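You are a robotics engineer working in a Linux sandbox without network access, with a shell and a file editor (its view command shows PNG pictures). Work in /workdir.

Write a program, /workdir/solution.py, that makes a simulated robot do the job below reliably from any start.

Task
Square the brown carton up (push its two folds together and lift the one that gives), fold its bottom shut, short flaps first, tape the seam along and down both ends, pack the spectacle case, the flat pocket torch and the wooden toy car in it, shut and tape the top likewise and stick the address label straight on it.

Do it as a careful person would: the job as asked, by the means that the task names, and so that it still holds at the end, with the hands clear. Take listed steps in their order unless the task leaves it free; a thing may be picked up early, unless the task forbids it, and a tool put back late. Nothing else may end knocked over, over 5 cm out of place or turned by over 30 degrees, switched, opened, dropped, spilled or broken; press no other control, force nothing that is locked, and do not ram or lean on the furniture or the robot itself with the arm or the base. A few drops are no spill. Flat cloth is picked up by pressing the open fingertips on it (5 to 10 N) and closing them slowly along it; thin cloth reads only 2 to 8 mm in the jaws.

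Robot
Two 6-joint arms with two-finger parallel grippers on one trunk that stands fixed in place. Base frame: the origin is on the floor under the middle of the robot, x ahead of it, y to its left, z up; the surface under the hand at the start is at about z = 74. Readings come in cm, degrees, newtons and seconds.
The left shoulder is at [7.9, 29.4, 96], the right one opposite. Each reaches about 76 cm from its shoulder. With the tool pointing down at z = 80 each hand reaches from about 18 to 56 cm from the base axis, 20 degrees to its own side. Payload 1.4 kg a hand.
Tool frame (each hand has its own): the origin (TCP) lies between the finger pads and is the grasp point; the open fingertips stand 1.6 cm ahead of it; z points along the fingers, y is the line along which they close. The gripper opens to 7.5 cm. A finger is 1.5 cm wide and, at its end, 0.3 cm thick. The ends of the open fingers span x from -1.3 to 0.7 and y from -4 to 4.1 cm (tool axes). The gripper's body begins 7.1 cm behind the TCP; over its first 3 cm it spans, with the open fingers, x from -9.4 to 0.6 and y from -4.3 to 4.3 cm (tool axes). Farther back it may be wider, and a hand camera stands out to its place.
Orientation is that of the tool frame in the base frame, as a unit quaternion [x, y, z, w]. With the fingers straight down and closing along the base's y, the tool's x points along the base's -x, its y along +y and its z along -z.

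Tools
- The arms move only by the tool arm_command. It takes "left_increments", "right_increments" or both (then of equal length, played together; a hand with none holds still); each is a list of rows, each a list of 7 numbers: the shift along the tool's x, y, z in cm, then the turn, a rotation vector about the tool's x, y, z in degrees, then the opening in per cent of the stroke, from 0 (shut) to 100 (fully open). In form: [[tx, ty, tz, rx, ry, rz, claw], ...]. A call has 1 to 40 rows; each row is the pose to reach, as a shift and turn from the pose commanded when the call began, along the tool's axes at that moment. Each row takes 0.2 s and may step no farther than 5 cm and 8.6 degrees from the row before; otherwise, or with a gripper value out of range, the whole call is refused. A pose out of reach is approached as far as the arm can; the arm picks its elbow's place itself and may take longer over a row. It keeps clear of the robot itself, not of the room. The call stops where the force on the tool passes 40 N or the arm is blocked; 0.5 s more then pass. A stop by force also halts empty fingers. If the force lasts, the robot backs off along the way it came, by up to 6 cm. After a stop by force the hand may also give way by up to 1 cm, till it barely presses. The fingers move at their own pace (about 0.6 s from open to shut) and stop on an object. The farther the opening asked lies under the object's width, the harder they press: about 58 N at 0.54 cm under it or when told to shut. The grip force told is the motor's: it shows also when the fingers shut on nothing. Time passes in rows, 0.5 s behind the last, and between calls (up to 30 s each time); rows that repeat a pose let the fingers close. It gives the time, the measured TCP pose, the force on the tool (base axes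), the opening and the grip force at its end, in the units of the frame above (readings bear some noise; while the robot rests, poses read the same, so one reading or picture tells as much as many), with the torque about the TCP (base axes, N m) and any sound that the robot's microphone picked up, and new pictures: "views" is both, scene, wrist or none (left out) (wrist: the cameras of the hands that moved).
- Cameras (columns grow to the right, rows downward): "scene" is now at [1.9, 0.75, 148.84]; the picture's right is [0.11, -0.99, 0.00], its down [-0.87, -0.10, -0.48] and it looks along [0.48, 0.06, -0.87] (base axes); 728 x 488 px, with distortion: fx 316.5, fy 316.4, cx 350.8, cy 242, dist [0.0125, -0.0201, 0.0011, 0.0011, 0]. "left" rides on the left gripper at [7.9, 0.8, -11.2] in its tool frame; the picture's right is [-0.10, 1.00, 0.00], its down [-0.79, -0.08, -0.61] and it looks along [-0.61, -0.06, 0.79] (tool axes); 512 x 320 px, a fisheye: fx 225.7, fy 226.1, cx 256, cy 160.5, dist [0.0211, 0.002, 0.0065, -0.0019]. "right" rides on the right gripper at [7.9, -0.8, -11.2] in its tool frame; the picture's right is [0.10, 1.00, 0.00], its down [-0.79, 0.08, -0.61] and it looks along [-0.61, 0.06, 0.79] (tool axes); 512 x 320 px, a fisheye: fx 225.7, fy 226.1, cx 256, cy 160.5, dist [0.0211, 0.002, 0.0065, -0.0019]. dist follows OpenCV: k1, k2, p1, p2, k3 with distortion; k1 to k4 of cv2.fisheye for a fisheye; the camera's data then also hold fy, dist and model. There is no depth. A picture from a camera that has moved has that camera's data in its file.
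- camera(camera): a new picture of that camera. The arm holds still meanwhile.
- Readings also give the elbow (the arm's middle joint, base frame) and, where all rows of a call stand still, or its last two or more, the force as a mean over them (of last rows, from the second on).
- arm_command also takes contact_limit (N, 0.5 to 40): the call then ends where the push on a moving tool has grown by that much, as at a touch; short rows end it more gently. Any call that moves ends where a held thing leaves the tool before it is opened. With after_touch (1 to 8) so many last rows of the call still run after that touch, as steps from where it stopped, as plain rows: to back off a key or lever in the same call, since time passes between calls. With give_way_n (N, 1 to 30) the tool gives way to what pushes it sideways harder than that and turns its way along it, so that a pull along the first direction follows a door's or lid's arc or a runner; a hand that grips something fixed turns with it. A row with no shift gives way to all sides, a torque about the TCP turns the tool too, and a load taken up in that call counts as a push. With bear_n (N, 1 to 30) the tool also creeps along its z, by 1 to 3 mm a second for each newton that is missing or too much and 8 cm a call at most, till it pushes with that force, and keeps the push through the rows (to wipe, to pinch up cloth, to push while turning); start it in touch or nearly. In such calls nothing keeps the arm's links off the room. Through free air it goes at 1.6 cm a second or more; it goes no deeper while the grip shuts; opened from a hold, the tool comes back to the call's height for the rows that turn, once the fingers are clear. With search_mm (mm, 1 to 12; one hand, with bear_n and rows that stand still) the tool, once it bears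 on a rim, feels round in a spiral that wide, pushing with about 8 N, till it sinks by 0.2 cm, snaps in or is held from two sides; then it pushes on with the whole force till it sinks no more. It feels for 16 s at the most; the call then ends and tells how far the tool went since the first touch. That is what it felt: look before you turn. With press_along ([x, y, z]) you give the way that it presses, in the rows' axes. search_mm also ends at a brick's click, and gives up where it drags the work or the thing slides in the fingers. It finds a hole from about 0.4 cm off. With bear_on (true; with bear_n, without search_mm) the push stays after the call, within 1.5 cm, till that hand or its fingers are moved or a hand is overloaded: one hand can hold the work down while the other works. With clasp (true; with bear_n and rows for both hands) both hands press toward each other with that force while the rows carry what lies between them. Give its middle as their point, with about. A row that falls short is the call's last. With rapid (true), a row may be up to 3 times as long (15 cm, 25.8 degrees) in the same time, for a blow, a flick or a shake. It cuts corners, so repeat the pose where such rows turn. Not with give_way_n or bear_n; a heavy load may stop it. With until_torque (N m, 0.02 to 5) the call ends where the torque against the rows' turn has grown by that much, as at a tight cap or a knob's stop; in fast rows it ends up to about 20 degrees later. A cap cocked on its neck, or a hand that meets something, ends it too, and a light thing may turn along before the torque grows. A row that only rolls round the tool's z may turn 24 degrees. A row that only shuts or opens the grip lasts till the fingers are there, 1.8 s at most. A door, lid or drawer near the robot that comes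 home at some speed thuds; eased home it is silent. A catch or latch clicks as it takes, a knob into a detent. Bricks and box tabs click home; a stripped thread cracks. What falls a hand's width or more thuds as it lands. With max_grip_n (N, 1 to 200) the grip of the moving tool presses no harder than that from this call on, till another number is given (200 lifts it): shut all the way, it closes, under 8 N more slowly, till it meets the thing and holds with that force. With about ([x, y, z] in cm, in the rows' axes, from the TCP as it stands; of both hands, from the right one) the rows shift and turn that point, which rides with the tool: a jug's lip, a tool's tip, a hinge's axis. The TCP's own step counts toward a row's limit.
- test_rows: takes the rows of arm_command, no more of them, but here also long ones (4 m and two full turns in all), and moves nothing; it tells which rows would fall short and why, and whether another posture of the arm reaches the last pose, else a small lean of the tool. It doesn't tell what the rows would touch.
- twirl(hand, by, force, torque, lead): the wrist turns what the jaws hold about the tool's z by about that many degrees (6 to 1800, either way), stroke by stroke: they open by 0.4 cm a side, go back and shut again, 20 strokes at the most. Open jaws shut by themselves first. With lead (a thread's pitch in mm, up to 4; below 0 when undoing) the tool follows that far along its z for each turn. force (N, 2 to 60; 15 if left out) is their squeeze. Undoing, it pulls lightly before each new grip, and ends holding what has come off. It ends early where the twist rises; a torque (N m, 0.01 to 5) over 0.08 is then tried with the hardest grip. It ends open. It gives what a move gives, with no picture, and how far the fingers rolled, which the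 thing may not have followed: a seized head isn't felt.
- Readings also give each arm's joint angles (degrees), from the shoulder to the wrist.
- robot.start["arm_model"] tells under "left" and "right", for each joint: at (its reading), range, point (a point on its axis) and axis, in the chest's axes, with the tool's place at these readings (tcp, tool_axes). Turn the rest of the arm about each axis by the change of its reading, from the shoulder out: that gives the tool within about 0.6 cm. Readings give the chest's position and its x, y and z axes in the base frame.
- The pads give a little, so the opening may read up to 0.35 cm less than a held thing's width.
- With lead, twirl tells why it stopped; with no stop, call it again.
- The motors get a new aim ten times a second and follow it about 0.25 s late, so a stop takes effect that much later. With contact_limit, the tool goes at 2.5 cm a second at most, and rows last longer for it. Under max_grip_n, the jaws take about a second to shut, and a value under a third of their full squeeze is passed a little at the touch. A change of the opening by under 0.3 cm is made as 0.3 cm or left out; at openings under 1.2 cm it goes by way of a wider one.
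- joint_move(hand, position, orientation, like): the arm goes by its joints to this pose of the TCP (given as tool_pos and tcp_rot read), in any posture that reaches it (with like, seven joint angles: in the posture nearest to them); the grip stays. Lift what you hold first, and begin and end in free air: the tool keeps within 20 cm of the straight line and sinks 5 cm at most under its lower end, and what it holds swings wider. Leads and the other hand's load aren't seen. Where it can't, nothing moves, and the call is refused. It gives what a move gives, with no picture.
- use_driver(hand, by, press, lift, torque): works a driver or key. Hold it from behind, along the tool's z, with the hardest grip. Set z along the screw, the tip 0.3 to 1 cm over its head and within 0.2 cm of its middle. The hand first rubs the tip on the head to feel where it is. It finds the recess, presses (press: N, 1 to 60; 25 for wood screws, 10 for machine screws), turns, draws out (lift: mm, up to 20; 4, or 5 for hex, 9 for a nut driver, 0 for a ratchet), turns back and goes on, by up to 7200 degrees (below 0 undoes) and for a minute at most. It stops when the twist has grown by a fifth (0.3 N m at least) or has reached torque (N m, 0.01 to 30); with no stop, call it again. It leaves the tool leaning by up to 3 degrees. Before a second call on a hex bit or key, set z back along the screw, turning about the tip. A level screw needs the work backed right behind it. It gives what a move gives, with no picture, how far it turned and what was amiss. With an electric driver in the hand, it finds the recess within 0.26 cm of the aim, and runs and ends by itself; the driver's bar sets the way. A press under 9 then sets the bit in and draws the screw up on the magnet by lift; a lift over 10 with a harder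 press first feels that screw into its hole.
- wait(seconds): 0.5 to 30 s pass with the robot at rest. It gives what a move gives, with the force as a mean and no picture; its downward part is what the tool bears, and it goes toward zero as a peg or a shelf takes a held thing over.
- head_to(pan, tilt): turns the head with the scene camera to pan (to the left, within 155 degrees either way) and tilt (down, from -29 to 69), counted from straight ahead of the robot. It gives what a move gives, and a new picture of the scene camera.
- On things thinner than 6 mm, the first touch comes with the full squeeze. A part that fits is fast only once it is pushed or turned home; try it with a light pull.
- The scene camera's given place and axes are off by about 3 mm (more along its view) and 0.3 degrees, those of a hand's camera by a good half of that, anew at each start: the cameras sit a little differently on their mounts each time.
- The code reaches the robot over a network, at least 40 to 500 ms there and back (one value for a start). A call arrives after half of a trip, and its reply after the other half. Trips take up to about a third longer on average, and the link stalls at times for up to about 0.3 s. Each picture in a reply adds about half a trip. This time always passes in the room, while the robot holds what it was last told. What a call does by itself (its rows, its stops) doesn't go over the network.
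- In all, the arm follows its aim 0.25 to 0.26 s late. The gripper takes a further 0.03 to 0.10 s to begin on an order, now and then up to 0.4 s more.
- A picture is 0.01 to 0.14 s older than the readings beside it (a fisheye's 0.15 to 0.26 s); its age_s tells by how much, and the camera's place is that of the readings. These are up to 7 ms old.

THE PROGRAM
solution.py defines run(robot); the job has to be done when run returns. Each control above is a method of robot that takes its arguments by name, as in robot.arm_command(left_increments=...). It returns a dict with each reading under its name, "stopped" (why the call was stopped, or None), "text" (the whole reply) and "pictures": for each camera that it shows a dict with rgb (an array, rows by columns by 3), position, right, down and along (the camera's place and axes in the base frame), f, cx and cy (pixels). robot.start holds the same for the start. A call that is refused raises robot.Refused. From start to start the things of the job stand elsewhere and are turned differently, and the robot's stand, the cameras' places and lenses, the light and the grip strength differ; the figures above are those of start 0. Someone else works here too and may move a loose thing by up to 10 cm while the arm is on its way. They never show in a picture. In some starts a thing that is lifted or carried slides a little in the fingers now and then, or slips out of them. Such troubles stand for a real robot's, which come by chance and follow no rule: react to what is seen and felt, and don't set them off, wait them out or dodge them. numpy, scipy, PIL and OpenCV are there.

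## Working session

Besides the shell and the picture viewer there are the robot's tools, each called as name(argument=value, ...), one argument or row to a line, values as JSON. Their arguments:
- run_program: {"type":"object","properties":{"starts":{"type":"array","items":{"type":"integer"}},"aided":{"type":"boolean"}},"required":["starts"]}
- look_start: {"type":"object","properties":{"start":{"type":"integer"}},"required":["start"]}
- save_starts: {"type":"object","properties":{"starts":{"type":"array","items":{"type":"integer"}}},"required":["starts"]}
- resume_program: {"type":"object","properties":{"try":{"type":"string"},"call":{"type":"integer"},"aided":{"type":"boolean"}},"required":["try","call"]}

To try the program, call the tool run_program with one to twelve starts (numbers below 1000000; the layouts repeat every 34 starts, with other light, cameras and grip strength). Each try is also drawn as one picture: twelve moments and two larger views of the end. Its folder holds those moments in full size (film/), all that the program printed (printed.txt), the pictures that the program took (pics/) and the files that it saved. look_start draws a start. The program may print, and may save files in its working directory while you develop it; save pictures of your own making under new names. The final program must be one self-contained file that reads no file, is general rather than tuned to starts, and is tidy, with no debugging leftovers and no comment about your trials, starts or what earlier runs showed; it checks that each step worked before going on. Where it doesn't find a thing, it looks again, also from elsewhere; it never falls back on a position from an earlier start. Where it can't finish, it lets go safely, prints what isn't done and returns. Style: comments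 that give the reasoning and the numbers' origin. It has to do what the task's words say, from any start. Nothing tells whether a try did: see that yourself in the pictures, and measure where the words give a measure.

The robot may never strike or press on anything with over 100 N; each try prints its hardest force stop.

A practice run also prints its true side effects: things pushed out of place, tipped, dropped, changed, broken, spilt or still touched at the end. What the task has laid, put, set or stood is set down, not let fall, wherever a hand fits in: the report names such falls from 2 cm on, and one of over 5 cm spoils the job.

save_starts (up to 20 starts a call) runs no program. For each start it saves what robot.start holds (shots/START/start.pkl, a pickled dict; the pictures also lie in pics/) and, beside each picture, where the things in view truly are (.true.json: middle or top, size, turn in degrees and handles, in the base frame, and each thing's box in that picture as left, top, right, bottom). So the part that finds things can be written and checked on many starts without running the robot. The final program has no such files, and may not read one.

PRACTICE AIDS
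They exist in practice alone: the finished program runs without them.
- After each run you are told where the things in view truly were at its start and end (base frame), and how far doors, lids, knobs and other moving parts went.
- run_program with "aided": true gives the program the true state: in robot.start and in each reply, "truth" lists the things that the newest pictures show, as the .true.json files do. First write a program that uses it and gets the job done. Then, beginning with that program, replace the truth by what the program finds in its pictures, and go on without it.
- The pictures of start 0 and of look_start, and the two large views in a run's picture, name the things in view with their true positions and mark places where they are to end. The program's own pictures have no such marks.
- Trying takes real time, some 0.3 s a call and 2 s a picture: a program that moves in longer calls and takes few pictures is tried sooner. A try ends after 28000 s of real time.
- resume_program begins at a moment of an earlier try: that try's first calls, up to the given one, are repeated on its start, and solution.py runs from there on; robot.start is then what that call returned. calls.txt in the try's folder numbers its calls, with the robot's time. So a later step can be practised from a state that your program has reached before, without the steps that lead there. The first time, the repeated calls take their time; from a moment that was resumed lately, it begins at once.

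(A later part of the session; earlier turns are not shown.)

```bash
cd /workdir && cat src/steps1.py
```

```text
# ---------------------------------------------------------------- keeping track
# Both arms turned out to the sides, and head poses (pan, tilt). From the first, the whole table shows.
PARKED = {hand: chain(hand, vec(yaw, -5, 5, 80, 0, 0))[0] for hand, yaw in zip(HANDS, (82, -82))}
HEAD_POSES = [(-12, 58), (20, 55), (-40, 55), (-12, 40)]
OPEN = 7.5
LOOSE = [*GOODS, "tape gun"]


class Job(Arms):
    """The arms, and what is known about the things on the table."""

    def __init__(self, robot):
        super().__init__(robot)
        self.places, self.colours, self.head = {}, {}, None
        self.held, self.packed = {}, set()  # by hand: a loose thing, the grip on it and where it was taken
        self.outline = self.carton = self.bench = self.gun_home = self.label_grip = None
        self.reserved = np.zeros((0, 4))  # balls round what the coming moves will sweep over

    def put(self, name, T):
        self.places[name], self.blocks[name] = T, KINDS[name].blocks(T)
        if name == "carton":
            self.walls = []

    def remove(self, name):
        self.places.pop(name, None)
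        self.blocks.pop(name, None)

    def put_carton(self, carton):
        self.remove("carton")
        self.carton, self.blocks["carton"], self.walls = carton, carton.hull(), carton.blocks()

    def reserve(self, spheres=np.zeros((0, 4))):
        self.reserved = spheres[spheres[:, 2] - spheres[:, 3] < TABLE + 8]

    def others(self, *names):
        return [block for name, blocks in self.blocks.items() if name not in names for block in blocks]

    def inside_edge(self, points):
        """How far the points all are within the table's edge."""
        return min(cv2.pointPolygonTest(self.outline, (float(p[0]), float(p[1])), True) for p in points)

    def pinching(self, hand):
        return CARD / 3 < self.width(hand) < 1

    def back_off(self, hand):
        """Draws a hand back along its fingers till it is clear of the carton, and in from a full stretch."""
        for _ in range(4):
            T = self.at(hand)
            goals = [shifted(drawn_back(T, 5.5), up * Z - inward * outward(hand, T)) for inward in (0, 1.5, 3) for up in (1.5, 0)]
            with contextlib.suppress(Stopped):
                self.move(hand, max(goals, key=lambda goal: min(5, solve(hand, goal)[1])), step=1.2)
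            if room(self.body(hand), self.blocks.get("carton", ())) > 0:
                return

    def park(self, *hands):
        for hand in hands:
            if differ(self.aim[hand], self.at(hand), 2, 8):
                # The hand still bears on something.
                self.move(hand, shifted(self.at(hand), 5 * Z))
            if gap(self.aim[hand], PARKED[hand])[0] > 1:
                self.travel(hand, PARKED[hand])

    def look(self, camera="scene", head=HEAD_POSES[0]):
        if camera == "scene" and head != self.head:
            reply, self.head = self.call("head_to", pan=head[0], tilt=head[1]), head
        else:
            reply = self.call("camera", camera=camera)
        pic = reply["pictures"][camera]
        colour = table_colour(pic["rgb"])
        if colour is not None:
            self.colours[camera] = colour
        if not self.colours:
            raise Failed("cannot see the table")
        colour = self.colours.get(camera, next(iter(self.colours.values())))
        return Sight(pic, colour, self.at(camera)[:3, 3] if camera in HANDS else None)

    def find(self, name, sight):
        """Looks for a thing where no other one is known to be. Tells whether it showed."""
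        known = self.places.get(name)
        if sight.fisheye:
            allowed = sight.draw([prism(known, circle(0, 0, 32), 0, 0)]) > 0
        else:
            allowed = grown(sight.draw([prism(pose(TABLE * Z), self.outline[:, 0], 0, 0)]), 3)
        solids = [solid for n, T in self.places.items() if n != name for solid in KINDS[n].solids(T)]
        if solids:
            allowed &= ~grown(sight.draw(solids), 3)
        T = KINDS[name].find(sight, allowed)
        if T is not None:
            # The goods are the same from either end: keep the end that was meant.
            turn = 180 if name in GOODS and known is not None and T[:3, 0] @ known[:3, 0] < 0 else 0
            self.put(name, T @ pose(0 * Z, rot(Z, turn)))
        return T is not None

    def review(self, sight):
        """Finds again the things that have been moved, so that the table shows where they lay. True if none has."""
        outlines = {name: sight.draw(KINDS[name].solids(T)) > 0 for name, T in self.places.items() if name in LOOSE}
        moved = [name for name, outline in outlines.items() if (outline & sight.mask("table")).sum() > 0.4 * outline.sum()]
        for name in moved:
            self.find(name, sight)
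        return not moved

    def search(self, *names):
        """Looks for things with the head, from pose to pose and with the free arms out of the way."""
        self.park(*[hand for hand in HANDS if hand not in self.held])
        for head in HEAD_POSES:
            sight = self.look(head=head)
            if self.outline is None:
                self.outline = sight.table()
            names = [name for name in names if not self.find(name, sight)]
            if not names:
                return
        raise Failed("cannot find the " + ", ".join(names))

    def printed(self, sight):
        """The leaflet's pixels. Its drawings have the card's colour."""
        return grown(sight.draw(KINDS["leaflet"].solids(self.places["leaflet"])), 2)

    def fit_carton(self, sight, guess, shear, around):
        """Fits the carton's place on the table, and its shear within so many degrees. None if it doesn't fit."""
        def model(x, y, yaw, more=0):
            return guess.but(shear=guess.shear + more).moved(vec(x, y, 0), yaw).resting()

        hidden = sight.behind(np.vstack([self.body(hand) for hand in HANDS]), 0.7) & ~sight.mask("table")
        # The goods and the label show amid the card.
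        card = sight.mask("card", "tape")
        hidden |= sight.mask("red", "blue", "lime") | binary_fill_holes(card)
        score = np.where(card, ~self.printed(sight), -1.0 * ~hidden)
        shifts = np.linspace(-around, around, 2 * int(around / 2.5) + 1)
        shears = [(more,) for more in np.linspace(-shear, shear, 5)] if shear else [()]
        starts = [(x, y, 0, *more) for x in shifts for y in shifts for more in shears]
        found, share, against = sight.fit(score, lambda *p: model(*p).panels(), starts, (2, 2, 8, 10)[:len(starts[0])])
        drawn = sight.draw(model(*found).panels())
        known = [solid for name, T in self.places.items() for solid in KINDS[name].solids(T)]
        beside = sight.mask("card") & grown(drawn, 20) & ~grown(drawn | sight.draw(known), 2)
        if TRACE > 1: print("      fit %.2f %.2f %.3f" % (share, against, beside.sum() / drawn.sum()))
        return model(*found) if share > 0.25 and against < 0.08 and beside.sum() < 0.06 * drawn.sum() else None

    def see_carton(self, guess, shear=0):
        """Looks for the carton near the guess and then up to 10 cm from it, each time from three head poses."""
        for around, head in itertools.product((1.5, 10), HEAD_POSES[:3]):
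            sight = self.look(head=head)
            self.review(sight)
            carton = self.fit_carton(sight, guess, shear, around)
            if carton:
                self.put_carton(carton)
                return carton
        return None


def footing(job, place, overhang):
    """How well the carton stands there: away from the feeder and the leaflet, and not farther over the table's edge."""
    body = Block(place @ pose(10 * Z), (LENGTH + 0.7, WIDTH + 0.7, 20))
    free = room(body.balls(), job.blocks["label"] + job.blocks["leaflet"])
    return min(free, 6) + 2 * min(job.inside_edge(corners(body)) + overhang, 0)


def choose_bench(job):
    """Where the carton is to stand for folding and packing.

    By the joints' ranges, both hands can pinch its flaps if its seam heads -57 degrees through (46, -23). Nearer to the
    robot, the seam has to be farther right and more across, or the left hand would meet the robot's stand.
    """
    def place(nearer, aside, turn):
        return lying(46 - nearer, -23 - 0.4 * nearer + aside, -57 - 1.3 * nearer + turn)

    def worth(nearer, aside, turn):
        return footing(job, place(nearer, aside, turn), -1) - 0.25 * abs(nearer) - 0.3 * abs(aside) - 0.2 * abs(turn)

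    return place(*max(itertools.product(range(-3, 9), (-4, -2, 0, 2, 4), (-5, 0, 5)), key=lambda choice: worth(*choice)))


def taping_place(job):
    """Around (42.5, -19.5) and with a heading of -48 degrees, the gun reaches both ends and the arms pass each other."""
    return max((lying(42.5 + x, -19.5 + y, -48) for x in (-2, 0, 1.5, 3) for y in (-3, 0, 2)),
               key=lambda T: footing(job, T, 2) - 0.5 * math.dist(T[:2, 3], (42.5, -19.5)))


def bench_room(job):
    """The part of the table that the carton takes up at the bench, with room for shearing it and for the tape gun."""
    return Block(job.bench @ pose(-1.5 * X), (41, 23, 40))
```

```bash
cd /workdir && cat src/dbg.py
```

```text
import pickle, json, time, os, sys, itertools, traceback
np.set_printoptions(precision=1, suppress=True, linewidth=170)
VERBOSE=False; DRY=False; TRUTH={}; LOG=[]; KEEP={}; RESUME=None; JOB=[]
def snapshot(s): return pickle.dumps(({k:v for k,v in vars(s).items() if k not in('robot','now')},KEEP)) if False else pickle.dumps((plain({k:v for k,v in vars(s).items() if k not in('robot','now','random')}),plain(KEEP)))
def plain(v):
    if isinstance(v,Block): return ('#B',v.T,v.half*2)
    if isinstance(v,Carton): return ('#C',v.T,v.shear,v.upper,v.lower)
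    if isinstance(v,dict): return {k:plain(x) for k,x in v.items()}
    if isinstance(v,list): return [plain(x) for x in v]
    return v
def unplain(v):
    if isinstance(v,tuple) and v and isinstance(v[0],str) and v[0] in('#B','#C'): return (Block if v[0]=='#B' else Carton)(*v[1:])
    if isinstance(v,dict): return {k:unplain(x) for k,x in v.items()}
    if isinstance(v,list): return [unplain(x) for x in v]
    return v
_note=Arms.note
def note(s,r):
    if r.get('truth') and (r.get('pictures') or {}).get('scene') is not None:
        for k in [k for k,v in TRUTH.items() if 'now' in v]: del TRUTH[k]
    for t in r.get('truth') or []: TRUTH[t['name'].replace('brown carton ','')]=t
    LOG.append({k:v for k,v in r.items() if k!='pictures'})
    if 'heard:' in r.get('text',''):
        heard=r['text'].split('heard:')[1].split('\n')[0].strip()
        if heard.replace('rip','').strip(', ') not in('','nothing'): print('   heard',len(LOG)-1,heard[:60])
    return _note(s,r)
Arms.note=note
def mark(tag):
    s=JOB[0]; LOG[-1]['job']=snapshot(s); LOG[-1]['known']=dict(TRUTH); LOG[-1]['tag']=tag
    print(f"== {tag} #{len(LOG)-1} t{s.now['t']:.0f} cpu{time.process_time():.0f}")
_play=Arms.play
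def play(s,paths,**k):
    for h,p in paths.items():
        m=min(solve(h,T)[1] for T in p)
        if m<-1: print('  !! margin',len(LOG),h,round(m,1),solve(h,min(p,key=lambda T:solve(h,T)[1]))[0].round(),[f.name for f in traceback.extract_stack() if f.name not in('play','glide','move','jaws','follow','travel','settle')][-1])
    try: _play(s,paths,**k)
    finally:
        r=s.now; LOG[-1]['job']=snapshot(s)
        notes=[l for l in r['text'].split('\n') if l and not any(l.startswith(w) for w in('t:','left_','right_','chest','head pan','left joints allow','right joints allow','stops so far','heard'))]
        for h,p in paths.items():
            M=s.at(h); LOG[-1][h+'_cmd']=p[-1]
            if VERBOSE or r['stopped'] or notes: print(f"#{len(LOG)-1} t{r['t']:.0f} {h[0]}",M[:3,3].round(1),'e',(M[:3,3]-p[-1][:3,3]).round(1),round(gap(M,p[-1])[1]),'F',s.force(h).round(),'w',s.width(h),(r['stopped'] or '')[:90],' | '.join(notes)[:140])
Arms.play=play
_init=Job.__init__
def init(s,robot):
    _init(s,robot); JOB[:]=[s]
    if RESUME:
        import base64,zlib
        R=pickle.loads(zlib.decompress(base64.b64decode(RESUME))); TRUTH.update(R['truth'])
        j,k=pickle.loads(R['job']); vars(s).update(unplain(j)); KEEP.update(unplain(k))
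    LOG[-1].update(job=snapshot(s),known=dict(TRUTH))
Job.__init__=init
WHY={}
def why(s,hand,way,opening=None,skip=(),work=None,mates=None,**k):
    out=[]; held=len(s.load[hand])
    for i,(T,w) in enumerate(zip(way,np.broadcast_to(opening,len(way)))):
        q,m=solve(hand,T); j=np.minimum(q-Q_LO,Q_HI-q); out.append((m/5,i,'q%d=%d'%(j.argmin(),q[j.argmin()]) if j.min()<=m+1e-6 else 'reach'))
        b=s.shape(hand,q,w); rest=np.delete(b[held:],FINGER_ENDS,0); ids=np.delete(np.arange(len(b)-held),FINGER_ENDS)
        for n,ks in s.blocks.items():
            if n not in skip: out.append((room(b,ks),i,n))
        out.append((own_room(hand,b),i,'own')); out.append((2.5*((rest[:,2]-rest[:,3]).min()-TABLE),i,'table'))
        for n,blk in enumerate(work[i] if work else()):
            d=blk.distance(rest[:,:3])-rest[:,3]; out.append((2.5*d.min(),i,'work%d/ball%d'%(n,ids[d.argmin()])))
        if mates: out.append((between(b,mates[i]),i,'mate'))
    return '%s %s@%d=%.1f'%(hand[0],*min(out)[:0:-1],min(out)[0])
_choose=Arms.choose
def choose(s,hand,make,choices,cost=None,enough=3.0,**k):
    p=_choose(s,hand,make,choices,cost,enough,**k)
    if p.way: WHY[id(p.way)]=(p.way,why(s,hand,p.way,**k))
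    return p
Arms.choose=choose
_feasible=feasible
def feasible(plan,what,least=-1.0):
    ways=plan.way.values() if isinstance(plan.way,dict) else [plan.way]
    if isinstance(plan.way,np.ndarray): return (print('  plan',round(float(plan.score),1),what,'()',plan.choice[0],plan.way[:2,3]) if VERBOSE or DRY or plan.score<0 or KEEP.get('plans') else 0) or _feasible(plan,what,least)
    if VERBOSE or DRY or plan.score<0 or KEEP.get('plans'): print('  plan',round(float(plan.score),1),what,tuple(plan.choice.values()) if isinstance(plan.choice,dict) else plan.choice,*[WHY.get(id(w),'--')[1] for w in ways])
    return _feasible(plan,what,least)
def state(tag=''):
    t=TRUTH; c=t.get('brown carton',{})
    g=lambda k:round(t[k]['now']) if k in t else '-'
    if c: print('   TRUTH',tag,c.get('centre'),c.get('yaw'),c.get('tilt'),'walls',*[g(k+' wall') for k in('left','back','right')],'bot',*[g(k+' bottom flap') for k in('left','right','front','back')],'top',*[g(k+' top flap') for k in('left','right','front','back')])
def see(job,tag=''):
    if not DRY: job.look(); state(tag)
_see=Job.see_carton
def see_carton(s,guess,*a,**k):
    K=_see(s,guess,*a,**k); c=TRUTH.get('brown carton')
    if K is None: print('   carton not seen')
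    elif c:
        e=min([K.side(i)[0]+.17*K.side(i)[2]-c['centre'] for i in(1,3)],key=np.linalg.norm); w=[TRUTH[n]['now'] for n in('left wall','right wall') if n in TRUTH]
        print('   seen',K.middle,round(bearing(K.seam)),round(K.shear),'moved',(K.middle-guess.middle)[:2],'err',e,round(wrap(bearing(K.seam)-c['yaw'],180)),'true shear',w[:1],'tilt',c['tilt'])
    return K
Job.see_carton=see_carton
def traced(f,n):
    def g(job,*a,**k):
        r=f(job,*a,**k)
        if KEEP.get('plans'): see(job)
        mark('moved '+a[0] if n.startswith('move_') else n+' '+a[0] if n=='pack_good' else n); return r
    return g
for _n in 'slide_to bend_short_flap iron_short_flap spread_near_flap hold_short_flaps finish_long_flap draw_tape move_good move_gun slide_carton square_up stand_up set_square shut_end tape_seam lay_over turn_over pack_good lay_label stick_label press_long_flaps'.split():
    if _n in globals(): globals()[_n]=traced(globals()[_n],_n)
TRACE=False
def true_roller(job,seam):
    if DRY or TRACE<2: return ''
    job.look(); g=TRUTH.get('blue tape gun'); G=job.at('right')@inv(TAPING_GRIP); d=vec(*g['centre'])-apply(G,[-14.15,5,0]); return vec(d@seam.way,d@cross(seam.way,Z),d[2])
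def true_label(job):
    l,c=TRUTH.get('address label'),TRUTH.get('brown carton')
    return l and c and 'true yaw %.0f'%wrap(l['yaw']-c['yaw'],90)+' tilt %d z'%l['tilt']+str(l.get('foot_top_z'))
def dry_patch():
    def roller(s,job):
        p=(job.aim['right']@inv(TAPING_GRIP))[:3,3]-s.top; a,z=p@s.way,p[2]
        f=sys._getframe(1).f_locals.get('stages',[(0,3)])[-1]; a,z=f[0],f[1]
        return (END,-1,0) if a>END-.5 and z>0 else (a+2*(a<-10),1.2,0) if z>1.1 else (END*np.sign(a),z,0)
    Arms.press=lambda s,h,T,f:s.move(h,T); Seam.centre=lambda *a:0; Squeeze.slack=lambda s:-1.2; Seam.roller=roller; _d=draw_tape; Sight0=type('S',(),dict(mask=lambda s,*a:np.zeros((2,2),bool),draw=lambda s,*a:np.ones((2,2)))); _l=Job.look; Job.look=lambda s,*a,**k:(_l(s,*a,**k),Sight0())[1]
    Job.review=lambda s,sight:True; globals().update(see_which=lambda job,*g:job.put_carton(g[1]) or job.park(*HANDS),flap_left_up=lambda job:0,see_label=lambda job,place:place); globals().update(shows_inside=lambda job,name:True,tape_shows=lambda job:True,draw_tape=lambda job:_d(job) or True)
def finish():
    pickle.dump(LOG,open('log.pkl','wb')); print(' '*2600)
def run(robot):
    job=Job(robot)
    try: main(job)
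    except Exception as e:
        print('FAILED',repr(e),[f'{f.name}:{f.lineno}' for f in traceback.extract_tb(e.__traceback__)[2:] if f.name not in('g','repeated','feasible','play','glide','move')]); KEEP['failed']=repr(e)
    if not DRY: job.call('head_to',pan=150,tilt=-20); finish()
def probe(job,tag=''):
    see(job,tag)
    for h in HANDS: print('      ',h[0],'tip',job.tip(h),'lag',job.tip(h)-apply(job.aim[h],TIP),'F',job.force(h).round())

_follow=Squeeze.follow
def follow(s,stages,**k):
    if not KEEP.get('probe') or DRY or len(stages)<3 or stages[0][0]>stages[-1][0]: return _follow(s,stages,**k)
    for st in stages:
        _follow(s,[st],**k); j=s.job; j.look(); c=TRUTH['brown carton']; w=[TRUTH[n]['now'] for n in('left wall','right wall') if n in TRUTH]
        print('     cmd',st[0],round(st[1]),'true',w[:1],'tilt',c['tilt'],'z',c['centre'][2],'slack %.1f'%s.slack(),*[(j.tip(h)[2]-s.unloaded(h)[2]).round(1) for h in HANDS],*[j.force(h)[1:].round() for h in HANDS])
Squeeze.follow=follow
```

```bash
cd /workdir && cat src/arms.py
```

```text
# ---------------------------------------------------------------- moving
class Failed(Exception):
    """A step did not work and the job cannot go on."""


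class Stopped(Failed):
    """A move ended early, for the hand met something."""


class Slipped(Stopped):
    """A move ended early, for the hand lost what it held."""


class Missed(Failed):
    """A thing was not where the hand went for it."""


def differ(A, B, shift, turn):
    """Whether two poses are more than so many centimetres or degrees apart."""
    return max(np.divide(gap(A, B), (shift, turn))) > 1


def other(hand):
    return HANDS[hand == "left"]


def tip_at(p, R):
    """The tool pose that has the finger ends at p."""
    return pose(p - R @ TIP, R)


def pointing(p, pitch, azimuth, roll=0):
    """Finger ends at p, pointing down by pitch. With no roll the jaws are level and the camera is below."""
    z = heading(azimuth) * cos(pitch) - Z * sin(pitch)
    return tip_at(p, frame(z, y=heading(azimuth + 90)) @ rot(Z, roll))


def drawn_back(T, by):
    return T @ pose([0, 0, -by])


def outward(hand, T):
    """The level way from an arm's shoulder to a pose."""
    return unit((T[:3, 3] - BASE[hand]) * vec(1, 1, 0))


def steps(A, B, step, turn):
    d, a = gap(A, B)
    return max(1, int(np.ceil(max(d / step, a / turn) - 1e-6)))


Plan = namedtuple("Plan", "score choice way")


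def strictly(free):
    """A lack of room counts fourfold where the robot itself would stop short."""
    return min(free, 4 * free)


def feasible(plan, what, least=-3.0):
    """The balls round the hand are generous, so a plan may cut into them a little."""
    if plan.score < least:
        raise Failed("found no way to " + what)
    return plan


class Arms:
    """Turns poses in the base frame into rows, and keeps track of what was commanded."""

    def __init__(self, robot):
        self.robot, self.heard = robot, []
        self.note(robot.start)
        self.aim = {h: self.at(h) for h in HANDS}
        self.opening = {h: self.width(h) for h in HANDS}
        self.load = {h: np.zeros((0, 4)) for h in HANDS}  # balls round a held thing, in the tool frame
        self.blocks, self.walls = {}, []  # what stands in the room, by name, and the carton's own walls and flaps
        self.missed = []  # poses in which the jaws have just failed to get hold
        self.random = np.random.default_rng(0)

    def note(self, reply):
        if "left_tool_pos" in reply:
            self.now = reply
        self.heard += reply.get("text", "").partition("heard:")[2].split("\n")[0].replace(",", " ").split()
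        return reply

    def call(self, name, **args):
        try:
            return self.note(getattr(self.robot, name)(**args))
        except self.robot.Refused as refusal:
            raise Failed("the robot refused a call: %s" % refusal) from refusal

    def at(self, hand):
        return pose(self.now[hand + "_tool_pos"], Rot.from_quat(self.now[hand + "_tcp_rot"]).as_matrix())

    def tip(self, hand):
        return apply(self.at(hand), TIP)

    def lag(self, hand):
        return self.tip(hand) - apply(self.aim[hand], TIP)

    def width(self, hand):
        return self.now[hand + "_grip_width"]

    def force(self, hand):
        return vec(*self.now[hand + "_ft_force"])

    def play(self, paths, **options):
        """One row for each pose."""
        count = max(map(len, paths.values()))
        paths = {h: p + p[-1:] * (count - len(p)) for h, p in paths.items()}
        for i in range(0, count, 40):
            for h, path in paths.items():
                moves = [inv(self.aim[h]) @ T for T in path[i:i + 40]]
                claw = float(np.clip(self.opening[h] / 0.075, 0, 100))
                options[h + "_increments"] = [[*M[:3, 3].tolist(), *rotvec(M[:3, :3]).tolist(), claw] for M in moves]
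            reply = self.call("arm_command", **options)
            for h, path in paths.items():
                short = reply["stopped"] or h + " hand out of reach" in reply["text"]
                self.aim[h] = self.at(h) if short else path[i:i + 40][-1]
            slipped = "left the tool" in str(reply["stopped"])
            if slipped and all(self.opening[h] > 2 for h in paths):
                # Jaws that are not shut have only brushed something.
                row = i + int(re.search(r"row (\d+)", reply["stopped"])[1]) - 1
                return self.glide(**{h: path[row:] for h, path in paths.items()})
            if reply["stopped"]:
                raise (Slipped if slipped else Stopped)("a move was %s" % reply["stopped"])

    def glide(self, left=(), right=(), step=2.5, turn=7, hold=0, **options):
        """Straight moves through the given poses, both hands in step."""
        ways = {h: list(w) for h, w in zip(HANDS, (left, right)) if len(w)}
        paths, last = {h: [] for h in ways}, dict(self.aim)
        for i in range(max(map(len, ways.values()))):
            goals = {h: w[min(i, len(w) - 1)] for h, w in ways.items()}
            n = max(steps(last[h], T, step, turn) for h, T in goals.items())
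            for h, T in goals.items():
                paths[h] += [blend(last[h], T, (k + 1) / n) for k in range(n)]
            last = goals
        self.play({h: p + p[-1:] * hold for h, p in paths.items()}, **options)

    def move(self, hand, *way, **options):
        self.glide(**{hand: way}, **options)

    def jaws(self, hand, opening, **options):
        self.opening[hand] = opening
        self.play({hand: [self.aim[hand]] * 3}, **options)

    def ahead(self, hand, T):
        """The command that brings the hand to T if it lags as it does now."""
        return T @ inv(self.at(hand)) @ self.aim[hand]

    def settle(self, goals, within=0.25, axes=(1, 1, 1), turn=False):
        """Makes up for the soft joints' lag till the readings are at the goals. Gives the lag by hand."""
        if turn:
            self.glide(**{h: [self.ahead(h, T)] for h, T in goals.items()})
        for _ in range(2):
            errors = {h: (T[:3, 3] - self.at(h)[:3, 3]) * axes for h, T in goals.items()}
            if max(np.linalg.norm(e) for e in errors.values()) < within:
                break
            self.glide(**{h: [shifted(self.aim[h], np.clip(e, -1.5, 1.5))] for h, e in errors.items()})
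        return {h: self.aim[h][:3, 3] - T[:3, 3] for h, T in goals.items()}

    def feel(self, hands, way, force=5.0, step=0.3, farthest=3.0):
        """Edges the hands on till each meets something. Gives where their finger ends then read.

        The hands must have come that way already, so that the joints' friction is in the first reading. Steps are
        short since an upright hand is as stiff as 30 N a centimetre.
        """
        before = {h: self.force(h) @ way for h in hands}
        going = list(hands)
        for _ in range(int(farthest / step)):
            self.glide(**{h: [shifted(self.aim[h], step * way)] for h in going})
            going = [h for h in going if before[h] - self.force(h) @ way < force]
            if not going:
                break
        return {h: self.tip(h) for h in hands}

    def press(self, hand, T, force):
        """Pushes with the finger ends at T, and puts the push right by its reading. Along the fingers the hand is so stiff
        that an error of a few millimetres would drive them into the card."""
        goal, free, push = self.ahead(hand, T), self.force(hand), 0.6 * force
        # The command for a push lies centimetres to the side, so the hand has to touch first.
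        self.move(hand, goal, step=1)
        for _ in range(3):
            self.move(hand, loaded(hand, goal, (push, apply(T, TIP))), step=1, hold=2)
            if (self.tip(hand) - apply(T, TIP)) @ unit(force) > 1.5:
                raise Stopped("there is nothing to press on")
            push = push + 0.8 * (force + self.force(hand) - free)

    def body(self, hand):
        """Balls round an arm where it is now."""
        return self.shape(hand, solve(hand, self.at(hand))[0])

    def shape(self, hand, q, opening=None):
        """Balls round an arm and what it holds."""
        b = balls(hand, q, self.opening[hand] if opening is None else opening)
        load = self.load[hand]
        if len(load):
            b = np.vstack([np.column_stack([apply(chain(hand, q)[0], load[:, :3]), load[:, 3]]), b])
        return b

    def shapes(self, hand, way, opening=None):
        return [self.shape(hand, solve(hand, T)[0], w) for T, w in zip(way, np.broadcast_to(opening, len(way)))]

    def clearances(self, hand, q, mate):
        """The room between an arm and each thing that it could run into."""
        b = self.shape(hand, q)
        return vec(*[room(b, blocks) for blocks in (*self.blocks.values(), self.walls)],
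                   (b[:, 2] - b[:, 3]).min() - TABLE, own_room(hand, b), between(b, mate))

    def route(self, hand, goal, keep=3.0):
        """Joint angles along a free way to a pose: straight if possible, else by two random trees."""
        mate = self.body(other(hand))
        ends = [np.clip(solve(hand, T)[0], Q_LO + 0.5, Q_HI - 0.5) for T in (self.aim[hand], goal)]
        tight = [self.clearances(hand, q, mate) for q in ends]
        places = [chain(hand, q)[0][:3, 3] for q in ends]

        def free(q):
            # Less room has to do close to an end that has less itself.
            p = chain(hand, q)[0][:3, 3]
            need = np.minimum(*[c - 0.9 / keep + 0.15 * np.linalg.norm(p - e) for c, e in zip(tight, places)])
            return all(self.clearances(hand, q, mate) > np.minimum(keep, need))

        def joined(a, b):
            n = int(np.abs((b - a) * vec(1, 1, 0.8, 0.5, 0.5, 0.4)).max() / 2) + 1
            return all(free(a + (b - a) * k / n) for k in sorted(range(1, n + 1), key=lambda k: -(k & -k)))

        if joined(*ends):
            return ends
        trees = [[(q, None)] for q in ends]
        for tree, T in zip(trees, (self.aim[hand], goal)):
            # From a tight spot, the way out is mostly upward or backward.
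            for q, margin in (solve(hand, shifted(drawn_back(T, back), up * Z)) for back in (0, 6) for up in (5, 14)):
                if margin > 0 and joined(tree[0][0], q):
                    tree.append((q, tree[0]))
        lo = np.maximum(np.minimum(*ends) - 50, vec(-100, -60, -70, -80, -75, -112))
        hi = np.minimum(np.maximum(*ends) + 50, vec(100, 80, 80, 84, 75, 112))
        for k in range(1200):
            mine, theirs = trees[k % 2], trees[1 - k % 2]
            target = theirs[k // 2][0] if k < 2 * len(theirs) and k < 10 else self.random.uniform(lo, hi)
            near = min(mine, key=lambda node: np.linalg.norm(node[0] - target))
            q = near[0] + (target - near[0]) * min(1, 35 / np.linalg.norm(target - near[0]))
            if not joined(near[0], q):
                continue
            mine.append((q, near))
            meet = min(theirs, key=lambda node: np.linalg.norm(node[0] - q))
            if joined(q, meet[0]):
                halves = [[], []]
                for half, node in zip(halves, (mine[-1], meet) if k % 2 == 0 else (meet, mine[-1])):
                    while node:
                        half.append(node[0])
                        node = node[1]
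                way = halves[0][::-1] + halves[1]
                for _ in range(40):
                    i, j = sorted(self.random.choice(len(way) - 1, 2))
                    a, b = (way[n] + (way[n + 1] - way[n]) * self.random.uniform() for n in (i, j))
                    if i < j and joined(a, b):
                        way[i + 1:j + 1] = [a, b]
                return way
        if keep > 1:
            return self.route(hand, goal, keep / 2)
        raise Failed("found no free way for the %s arm" % hand)

    def travel(self, hand, goal, step=4.0, turn=8.0):
        """A move through free air, round whatever is known to stand there."""
        for _ in range(3):
            self.play({hand: self.rows_to(hand, goal, step, turn)})
            # No friction or load drags a hand this far: the robot has cut a move short, and its aim is not the one noted here.
            if not differ(self.at(hand), goal, *((4.5, 13) if len(self.load[hand]) else (1.1, 5))):
                return
            self.aim[hand] = self.at(hand)
        raise Failed("the %s arm does not get through" % hand)

    def rows_to(self, hand, goal, step, turn):
        way = self.route(hand, goal)
        fine = [chain(hand, a + (b - a) * t)[0] for a, b in zip(way, way[1:])
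                for t in np.linspace(0, 1, int(np.abs(b - a).max() * 1.5) + 2)[1:]][:-1] + [goal]
        path, last = [], self.aim[hand]
        for T, after in zip(fine, fine[1:] + [None]):
            if after is None or steps(last, after, step, turn) > 1:
                n = steps(last, T, step, turn)
                path += [blend(last, T, (k + 1) / n) for k in range(n)]
                last = T
        return path

    def rate(self, hand, way, opening=None, skip=(), work=None, mates=None, floor=-99.0):
        """The least room along a way, in cm; 5 degrees to a joint's limit count as 1 cm.

        For each pose, opening may give the jaws' width, work the blocks that the finger ends work on,
        and mates the other arm's balls.
        """
        blocks = [k for name, ks in self.blocks.items() if name not in skip for k in ks]
        solved, held = [], len(self.load[hand])
        worst = 99.0 if all(differ(T, bad, 1.5, 10) for T in way for bad in self.missed) else -0.5
        for T in way:
            q, margin = solve(hand, T)
            worst = min(worst, strictly(margin / 5))
            if worst <= floor:
                return worst
            solved.append(q)
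        for i, (q, width) in enumerate(zip(solved, np.broadcast_to(opening, len(way)))):
            b = self.shape(hand, q, width)
            # The finger ends are meant to touch; what lies behind them may come close, if it must.
            rest = np.delete(b[held:], FINGER_ENDS, 0)
            near = min(room(rest, work[i] if work else ()), (rest[:, 2] - rest[:, 3]).min() - TABLE)
            worst = min(worst, room(b, blocks), strictly(own_room(hand, b)), 2.5 * near)
            if mates:
                worst = min(worst, strictly(between(b, mates[i])))
            if worst <= floor:
                break
        return worst

    def choose(self, hand, make, choices, cost=None, enough=3.0, **rating):
        """Of the ways that make() gives for the choices (if any), the one with the most room, less its cost."""
        best = Plan(-99.0, None, None)
        priced = [(cost(*choice) if cost else 0, choice) for choice in itertools.product(*choices)]
        for price, choice in sorted(priced, key=lambda entry: entry[0]):
            way = make(*choice) if enough - price > best.score else None
            if way:
                score = min(enough, self.rate(hand, way, floor=best.score + price, **rating)) - price
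                if score > best.score:
                    best = Plan(score, choice, way)
        return best

    def choose_both(self, make, choices, **options):
        """Ways that the two hands can go at the same time; choices and ways are given by hand."""
        alone = {h: self.choose(h, partial(make, h), choices, **options) for h in HANDS}
        best = Plan(-99.0, None, None)
        if min(plan.score for plan in alone.values()) <= best.score:
            return best
        for first in HANDS:
            score, choice, way = alone[first]
            second = other(first)
            mates = self.shapes(first, way, options.get("opening"))
            mate = self.choose(second, partial(make, second), choices, mates=mates, **options)
            if min(score, mate.score) > best.score:
                best = Plan(min(score, mate.score), {first: choice, second: mate.choice}, {first: way, second: mate.way})
            if best.score >= min(plan.score for plan in alone.values()):
                break
        return best
```

```bash
cd /workdir && cat src/steps2.py
```

```text
# ---------------------------------------------------------------- loose things
HOVER = 4.5  # the finger ends then pass 2 cm over the tallest of the goods


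def good_grip(end, lean, along=0.0, side=0.0):
    """The hand across a thing's width, leaning toward one end, with the finger ends 1.1 cm over the table."""
    R = rot(X, side) @ frame(vec(end * sin(lean), 0, -cos(lean)), x=-end * X)
    return pose([-end * along, 0, 1.1 + 1.6 * cos(lean) + 0.6 * sin(abs(lean)) + 2 * sin(abs(side))], R)


def gun_grip(lean, along, flip, side=0.0):
    """The hand on the gun's handle, leaning toward the roller. With flip -1 the camera is on the roller's side."""
    return pose([along, HANDLE_Y, -0.3 + sin(abs(side))], rot(X, side) @ frame(vec(sin(lean), 0, -cos(lean)), y=flip * Y))


# Only with this grip, near the roll and with the camera forward, does the wrist reach all along the seam.
TAPING_GRIP = gun_grip(20, -19.5, -1)


def come_down(T):
    return [shifted(T, HOVER * Z), T]


def take(job, name, plan, widths, force):
    """Picks a thing up and gives the hand and its grip, which plan(place) chooses.

    The hand's own camera has the last word, as the thing may have been moved and the hand is not quite where it reads.
    """
    fresh = False
    for _ in range(6):
        place = job.places[name]
        hand, grip = plan(place)
        job.opening[hand] = OPEN
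        job.travel(hand, come_down(place @ grip)[0])
        if not job.find(name, job.look(hand)) and not fresh:
            job.search(name)
            fresh = True
            continue
        fresh = False
        over, goal = come_down(job.places[name] @ grip)
        planned, margin = (min(solve(hand, T)[1] for T in come_down(low)) for low in (place @ grip, goal))
        if differ(goal, place @ grip, 2.5, 15) or margin < min(4, planned - 3):
            continue
        job.settle({hand: over}, turn=True)
        job.move(hand, job.ahead(hand, goal), step=1.2)
        job.settle({hand: goal}, 0.4)
        job.jaws(hand, 0, max_grip_n=force)
        if widths[0] < job.width(hand) < widths[1]:
            job.held[hand] = name, grip, job.places[name]
            job.remove(name)
            job.load[hand] = filled(KINDS[name].blocks(inv(grip) @ pose(0 * Z)))
            return hand, grip
        let_go(job, hand)
    raise Failed("cannot get hold of the " + name)


def let_go(job, hand, opening=OPEN, rise=HOVER + 1):
    job.held.pop(hand, None)
    job.load[hand] = job.load[hand][:0]
    job.jaws(hand, opening, max_grip_n=200)
    if rise:
        job.move(hand, shifted(job.aim[hand], rise * Z))


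def set_down(job, hand, place=None, grip=None):
    """Lays a held thing at a place, or else back where it was."""
    name, old_grip, old_place = job.held[hand]
    place, grip = old_place if place is None else place, old_grip if grip is None else grip
    over, goal = come_down(place @ grip)
    job.travel(hand, over, step=3, turn=6)
    job.move(hand, shifted(goal, 1.2 * Z), step=1.5)
    job.move(hand, shifted(job.ahead(hand, goal), -0.1 * Z), step=0.6, hold=1)
    let_go(job, hand)
    job.put(name, place)
    job.park(hand)


def again_if_lost(step):
    """Repeats a step with a loose thing if that slipped out of the fingers, once it is found again."""
    def repeated(job, name, *args):
        for left in range(3, -1, -1):
            try:
                return step(job, name, *args)
            except Slipped:
                if not left or not job.held:
                    raise
                let_go(job, *job.held, rise=2)
                job.search(name)
    return repeated


def good_grips(job, name, place, hand, upright=False):
    """The grips with which a hand can take a good there, the best first, each with its score."""
    found = []
    choices = [(0, 6), [0], [0]] if upright else [(0, 15, 30, 42, 50), np.linspace(0, GOODS[name][1][0] / 2 - 2, 3), (0, -12, 12)]
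    for end, lean, along, side in itertools.product((1, -1), *choices):
        grip, cost = good_grip(end, lean, along, side), 0.015 * lean + 0.3 * along + 0.08 * abs(side)
        score = min(2.0, job.rate(hand, come_down(place @ grip), OPEN, [name], floor=-3)) - cost
        if score > -4:
            found.append(Plan(score, hand, grip))
    return sorted(found, key=lambda plan: -plan.score)


def take_good(job, name, plan):
    width = GOODS[name][1][1]
    # The car's body is 1.7 cm narrower than its wheels.
    hand, grip = take(job, name, plan, (width - 2.3, width + 0.7), 35)
    job.move(hand, shifted(job.aim[hand], HOVER * Z), step=1.5)
    return hand, grip


def out_of_the_way(job, name, place):
    """How far a thing at this place is from the room that the work needs."""
    spheres = filled(KINDS[name].blocks(place))
    free = room(spheres, [bench_room(job)])
    return min(free, apart(spheres, job.reserved) - 1) if len(job.reserved) and free > -9 else free


def lies_clear(job, name, place):
    """The gun's handle may jut out over the table's edge, for the gun rests on its roll."""
    blocks = KINDS[name].blocks(place)
    return job.inside_edge(corners(blocks[0])) > 1.5 and room(filled(blocks), job.others(name)) > 2


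def moving_plan(job, name, wanted, pull=0.0):
    """The hand, the grip and the nearest free spot that is wanted(place) for one of the goods.

    With a pull, spots count for less as they lie beyond 43 cm from the right shoulder.
    """
    def cost(i):
        return 0.015 * math.dist(spots[i][:2, 3], start[:2, 3]) + pull * max(0, math.dist(spots[i][:2, 3], BASE["right"][:2]) - 43)

    start, best = job.places[name], Plan(-99.0, None, None)
    spots = [lying(*spot) for spot in itertools.product(range(22, 62, 3), range(-9, 52, 3), range(0, 360, 30))]
    suits = lru_cache(None)(lambda i: lies_clear(job, name, spots[i]) and wanted(spots[i]))
    for score, hand, grip in sorted((plan for hand in HANDS for plan in good_grips(job, name, start, hand)[:6]),
                                    key=lambda plan: -plan.score):
        if score > best.score + 0.5:
            plan = job.choose(hand, lambda i: solve(hand, spots[i] @ grip)[1] > 3 and suits(i) and come_down(spots[i] @ grip),
                              [range(len(spots))], cost, enough=2.0, opening=OPEN, skip=[name],
                              mates=job.shapes(other(hand), [PARKED[other(hand)]] * 2))
            if min(score, plan.score) > best.score:
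                best = Plan(min(score, plan.score), (hand, grip), spots[plan.choice[0]])
    return best


@again_if_lost
def move_good(job, name, *wishes):
    """If something is moved meanwhile, the chosen spot may be taken, and the good goes back where it was."""
    plans = []

    def plan(place):
        plans.append(feasible(moving_plan(job, name, *wishes), "move the " + name, -4))
        job.park(other(plans[-1].choice[0]))
        return plans[-1].choice

    hand, grip = take_good(job, name, plan)
    job.travel(hand, come_down(plans[-1].way @ grip)[0], step=3, turn=6)
    quiet = job.review(job.look())
    set_down(job, hand, plans[-1].way if quiet else None)
    job.search(*[name] if quiet else [good for good in GOODS if good in job.places])


def gun_at(x, y, yaw):
    """The lying gun whose handle is gripped at (x, y)."""
    return lying(x, y, yaw) @ pose([19.5, -HANDLE_Y, GUN_HALF])


def take_gun(job, plan):
    """The place from which the gun is first taken is its home. The head tells that better than the hand's camera."""
    places = []

    def noted(place):
        places.append(place)
        return "right", plan(place)

    take(job, "tape gun", noted, (1.6, 3.0), 200)
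    if job.gun_home is None:
        job.gun_home = places[-1]
    job.move("right", shifted(job.aim["right"], (HOVER + 1) * Z), step=1.5)


@again_if_lost
def move_gun(job, name, goals):
    """Lays the gun at the first of the goals that the hand reaches well, with a grip that suits both places.

    Where the handle lies across the arm's reach, the hand has to lean sideways; the jaws then turn the gun with them.
    """
    plans = []

    def plan(place):
        def way(i, lean, along, flip, first, last):
            return come_down(place @ gun_grip(lean, along, flip, first)) + come_down(goals[i] @ gun_grip(lean, along, flip, last))

        def cost(i, lean, along, flip, first, last):
            return 0.1 * i + 0.01 * abs(lean - 20) - 0.15 * (along + 21) + 0.06 * (abs(first) + abs(last))

        choices = [range(len(goals)), range(-10, 51, 10), (-21, -24, -26), (1, -1), (0, -9, 9, -18, 18, -28), (0, -8, 8)]
        plans.append(feasible(job.choose("right", way, choices, cost, enough=1.5, opening=OPEN, skip=[name]), "move the tape gun"))
        return gun_grip(*plans[-1].choice[1:5])

    take_gun(job, plan)
    i, lean, along, flip, _, last = plans[-1].choice
    set_down(job, "right", goals[i], gun_grip(lean, along, flip, last))


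def gun_ready(job):
    """The spot nearest to the gun, out of the way, where it can be taken with the taping grip."""
    start = (job.places["tape gun"] @ TAPING_GRIP)[:2, 3]

    def way(*place):
        gun = gun_at(*place)
        good = solve("right", gun @ TAPING_GRIP)[1] > 4 and lies_clear(job, "tape gun", gun)
        good = good and out_of_the_way(job, "tape gun", gun) > 1.5
        return good and come_down(gun @ TAPING_GRIP) + come_down(gun @ gun_grip(30, -21, 1))

    return job.choose("right", way, [range(20, 50, 2), range(-78, -44, 2), range(-20, 91, 10)], enough=2.0, opening=OPEN,
                      cost=lambda x, y, yaw: 0.02 * math.dist((x, y), start) + 0.005 * abs(yaw), skip=["tape gun"])


def room_for_taping_grip(job, gun):
    return job.rate("right", come_down(gun @ TAPING_GRIP), OPEN, ["tape gun"])


def ready_gun(job):
    """Moves the gun out of the way and within reach of the taping grip, unless it lies so."""
    gun = job.places["tape gun"]
    if out_of_the_way(job, "tape gun", gun) < 0 or room_for_taping_grip(job, gun) < 0.6:
        spot = gun_at(*feasible(gun_ready(job), "lay the tape gun ready").choice)
        move_gun(job, "tape gun", [spot])


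def make_room(job):
    """Moves aside the loose things that are in the way. Tells whether there were any."""
    names = [name for name in LOOSE if name in job.places and out_of_the_way(job, name, job.places[name]) < 0]
    for name in sorted(names, key=lambda n: -job.places[n][1, 3]):
        if name in GOODS:
            move_good(job, name, lambda place: out_of_the_way(job, name, place) > 2.5)
        else:
            ready_gun(job)
    return bool(names)


def return_gun(job):
    """Lays the gun back where it was, or as near to that as the hand reaches."""
    home, middle = job.gun_home, apply(job.gun_home, GUN_MIDDLE)
    nearer = -outward("right", pose(middle))
    for tries, leeway in enumerate((2, 3.2, 3.6, 4.2)):
        job.search("tape gun")
        if not differ(job.places["tape gun"] @ pose(GUN_MIDDLE), home @ pose(GUN_MIDDLE), leeway, 5.5 * leeway):
            return
        if tries < 3:
            move_gun(job, "tape gun", [shifted(turned(home, Z, turn, middle), by * nearer)
                                       for by in (0, 1.2, 2.4) for turn in (0, -8, -16)])
    raise Failed("the tape gun is not back in its place")
```

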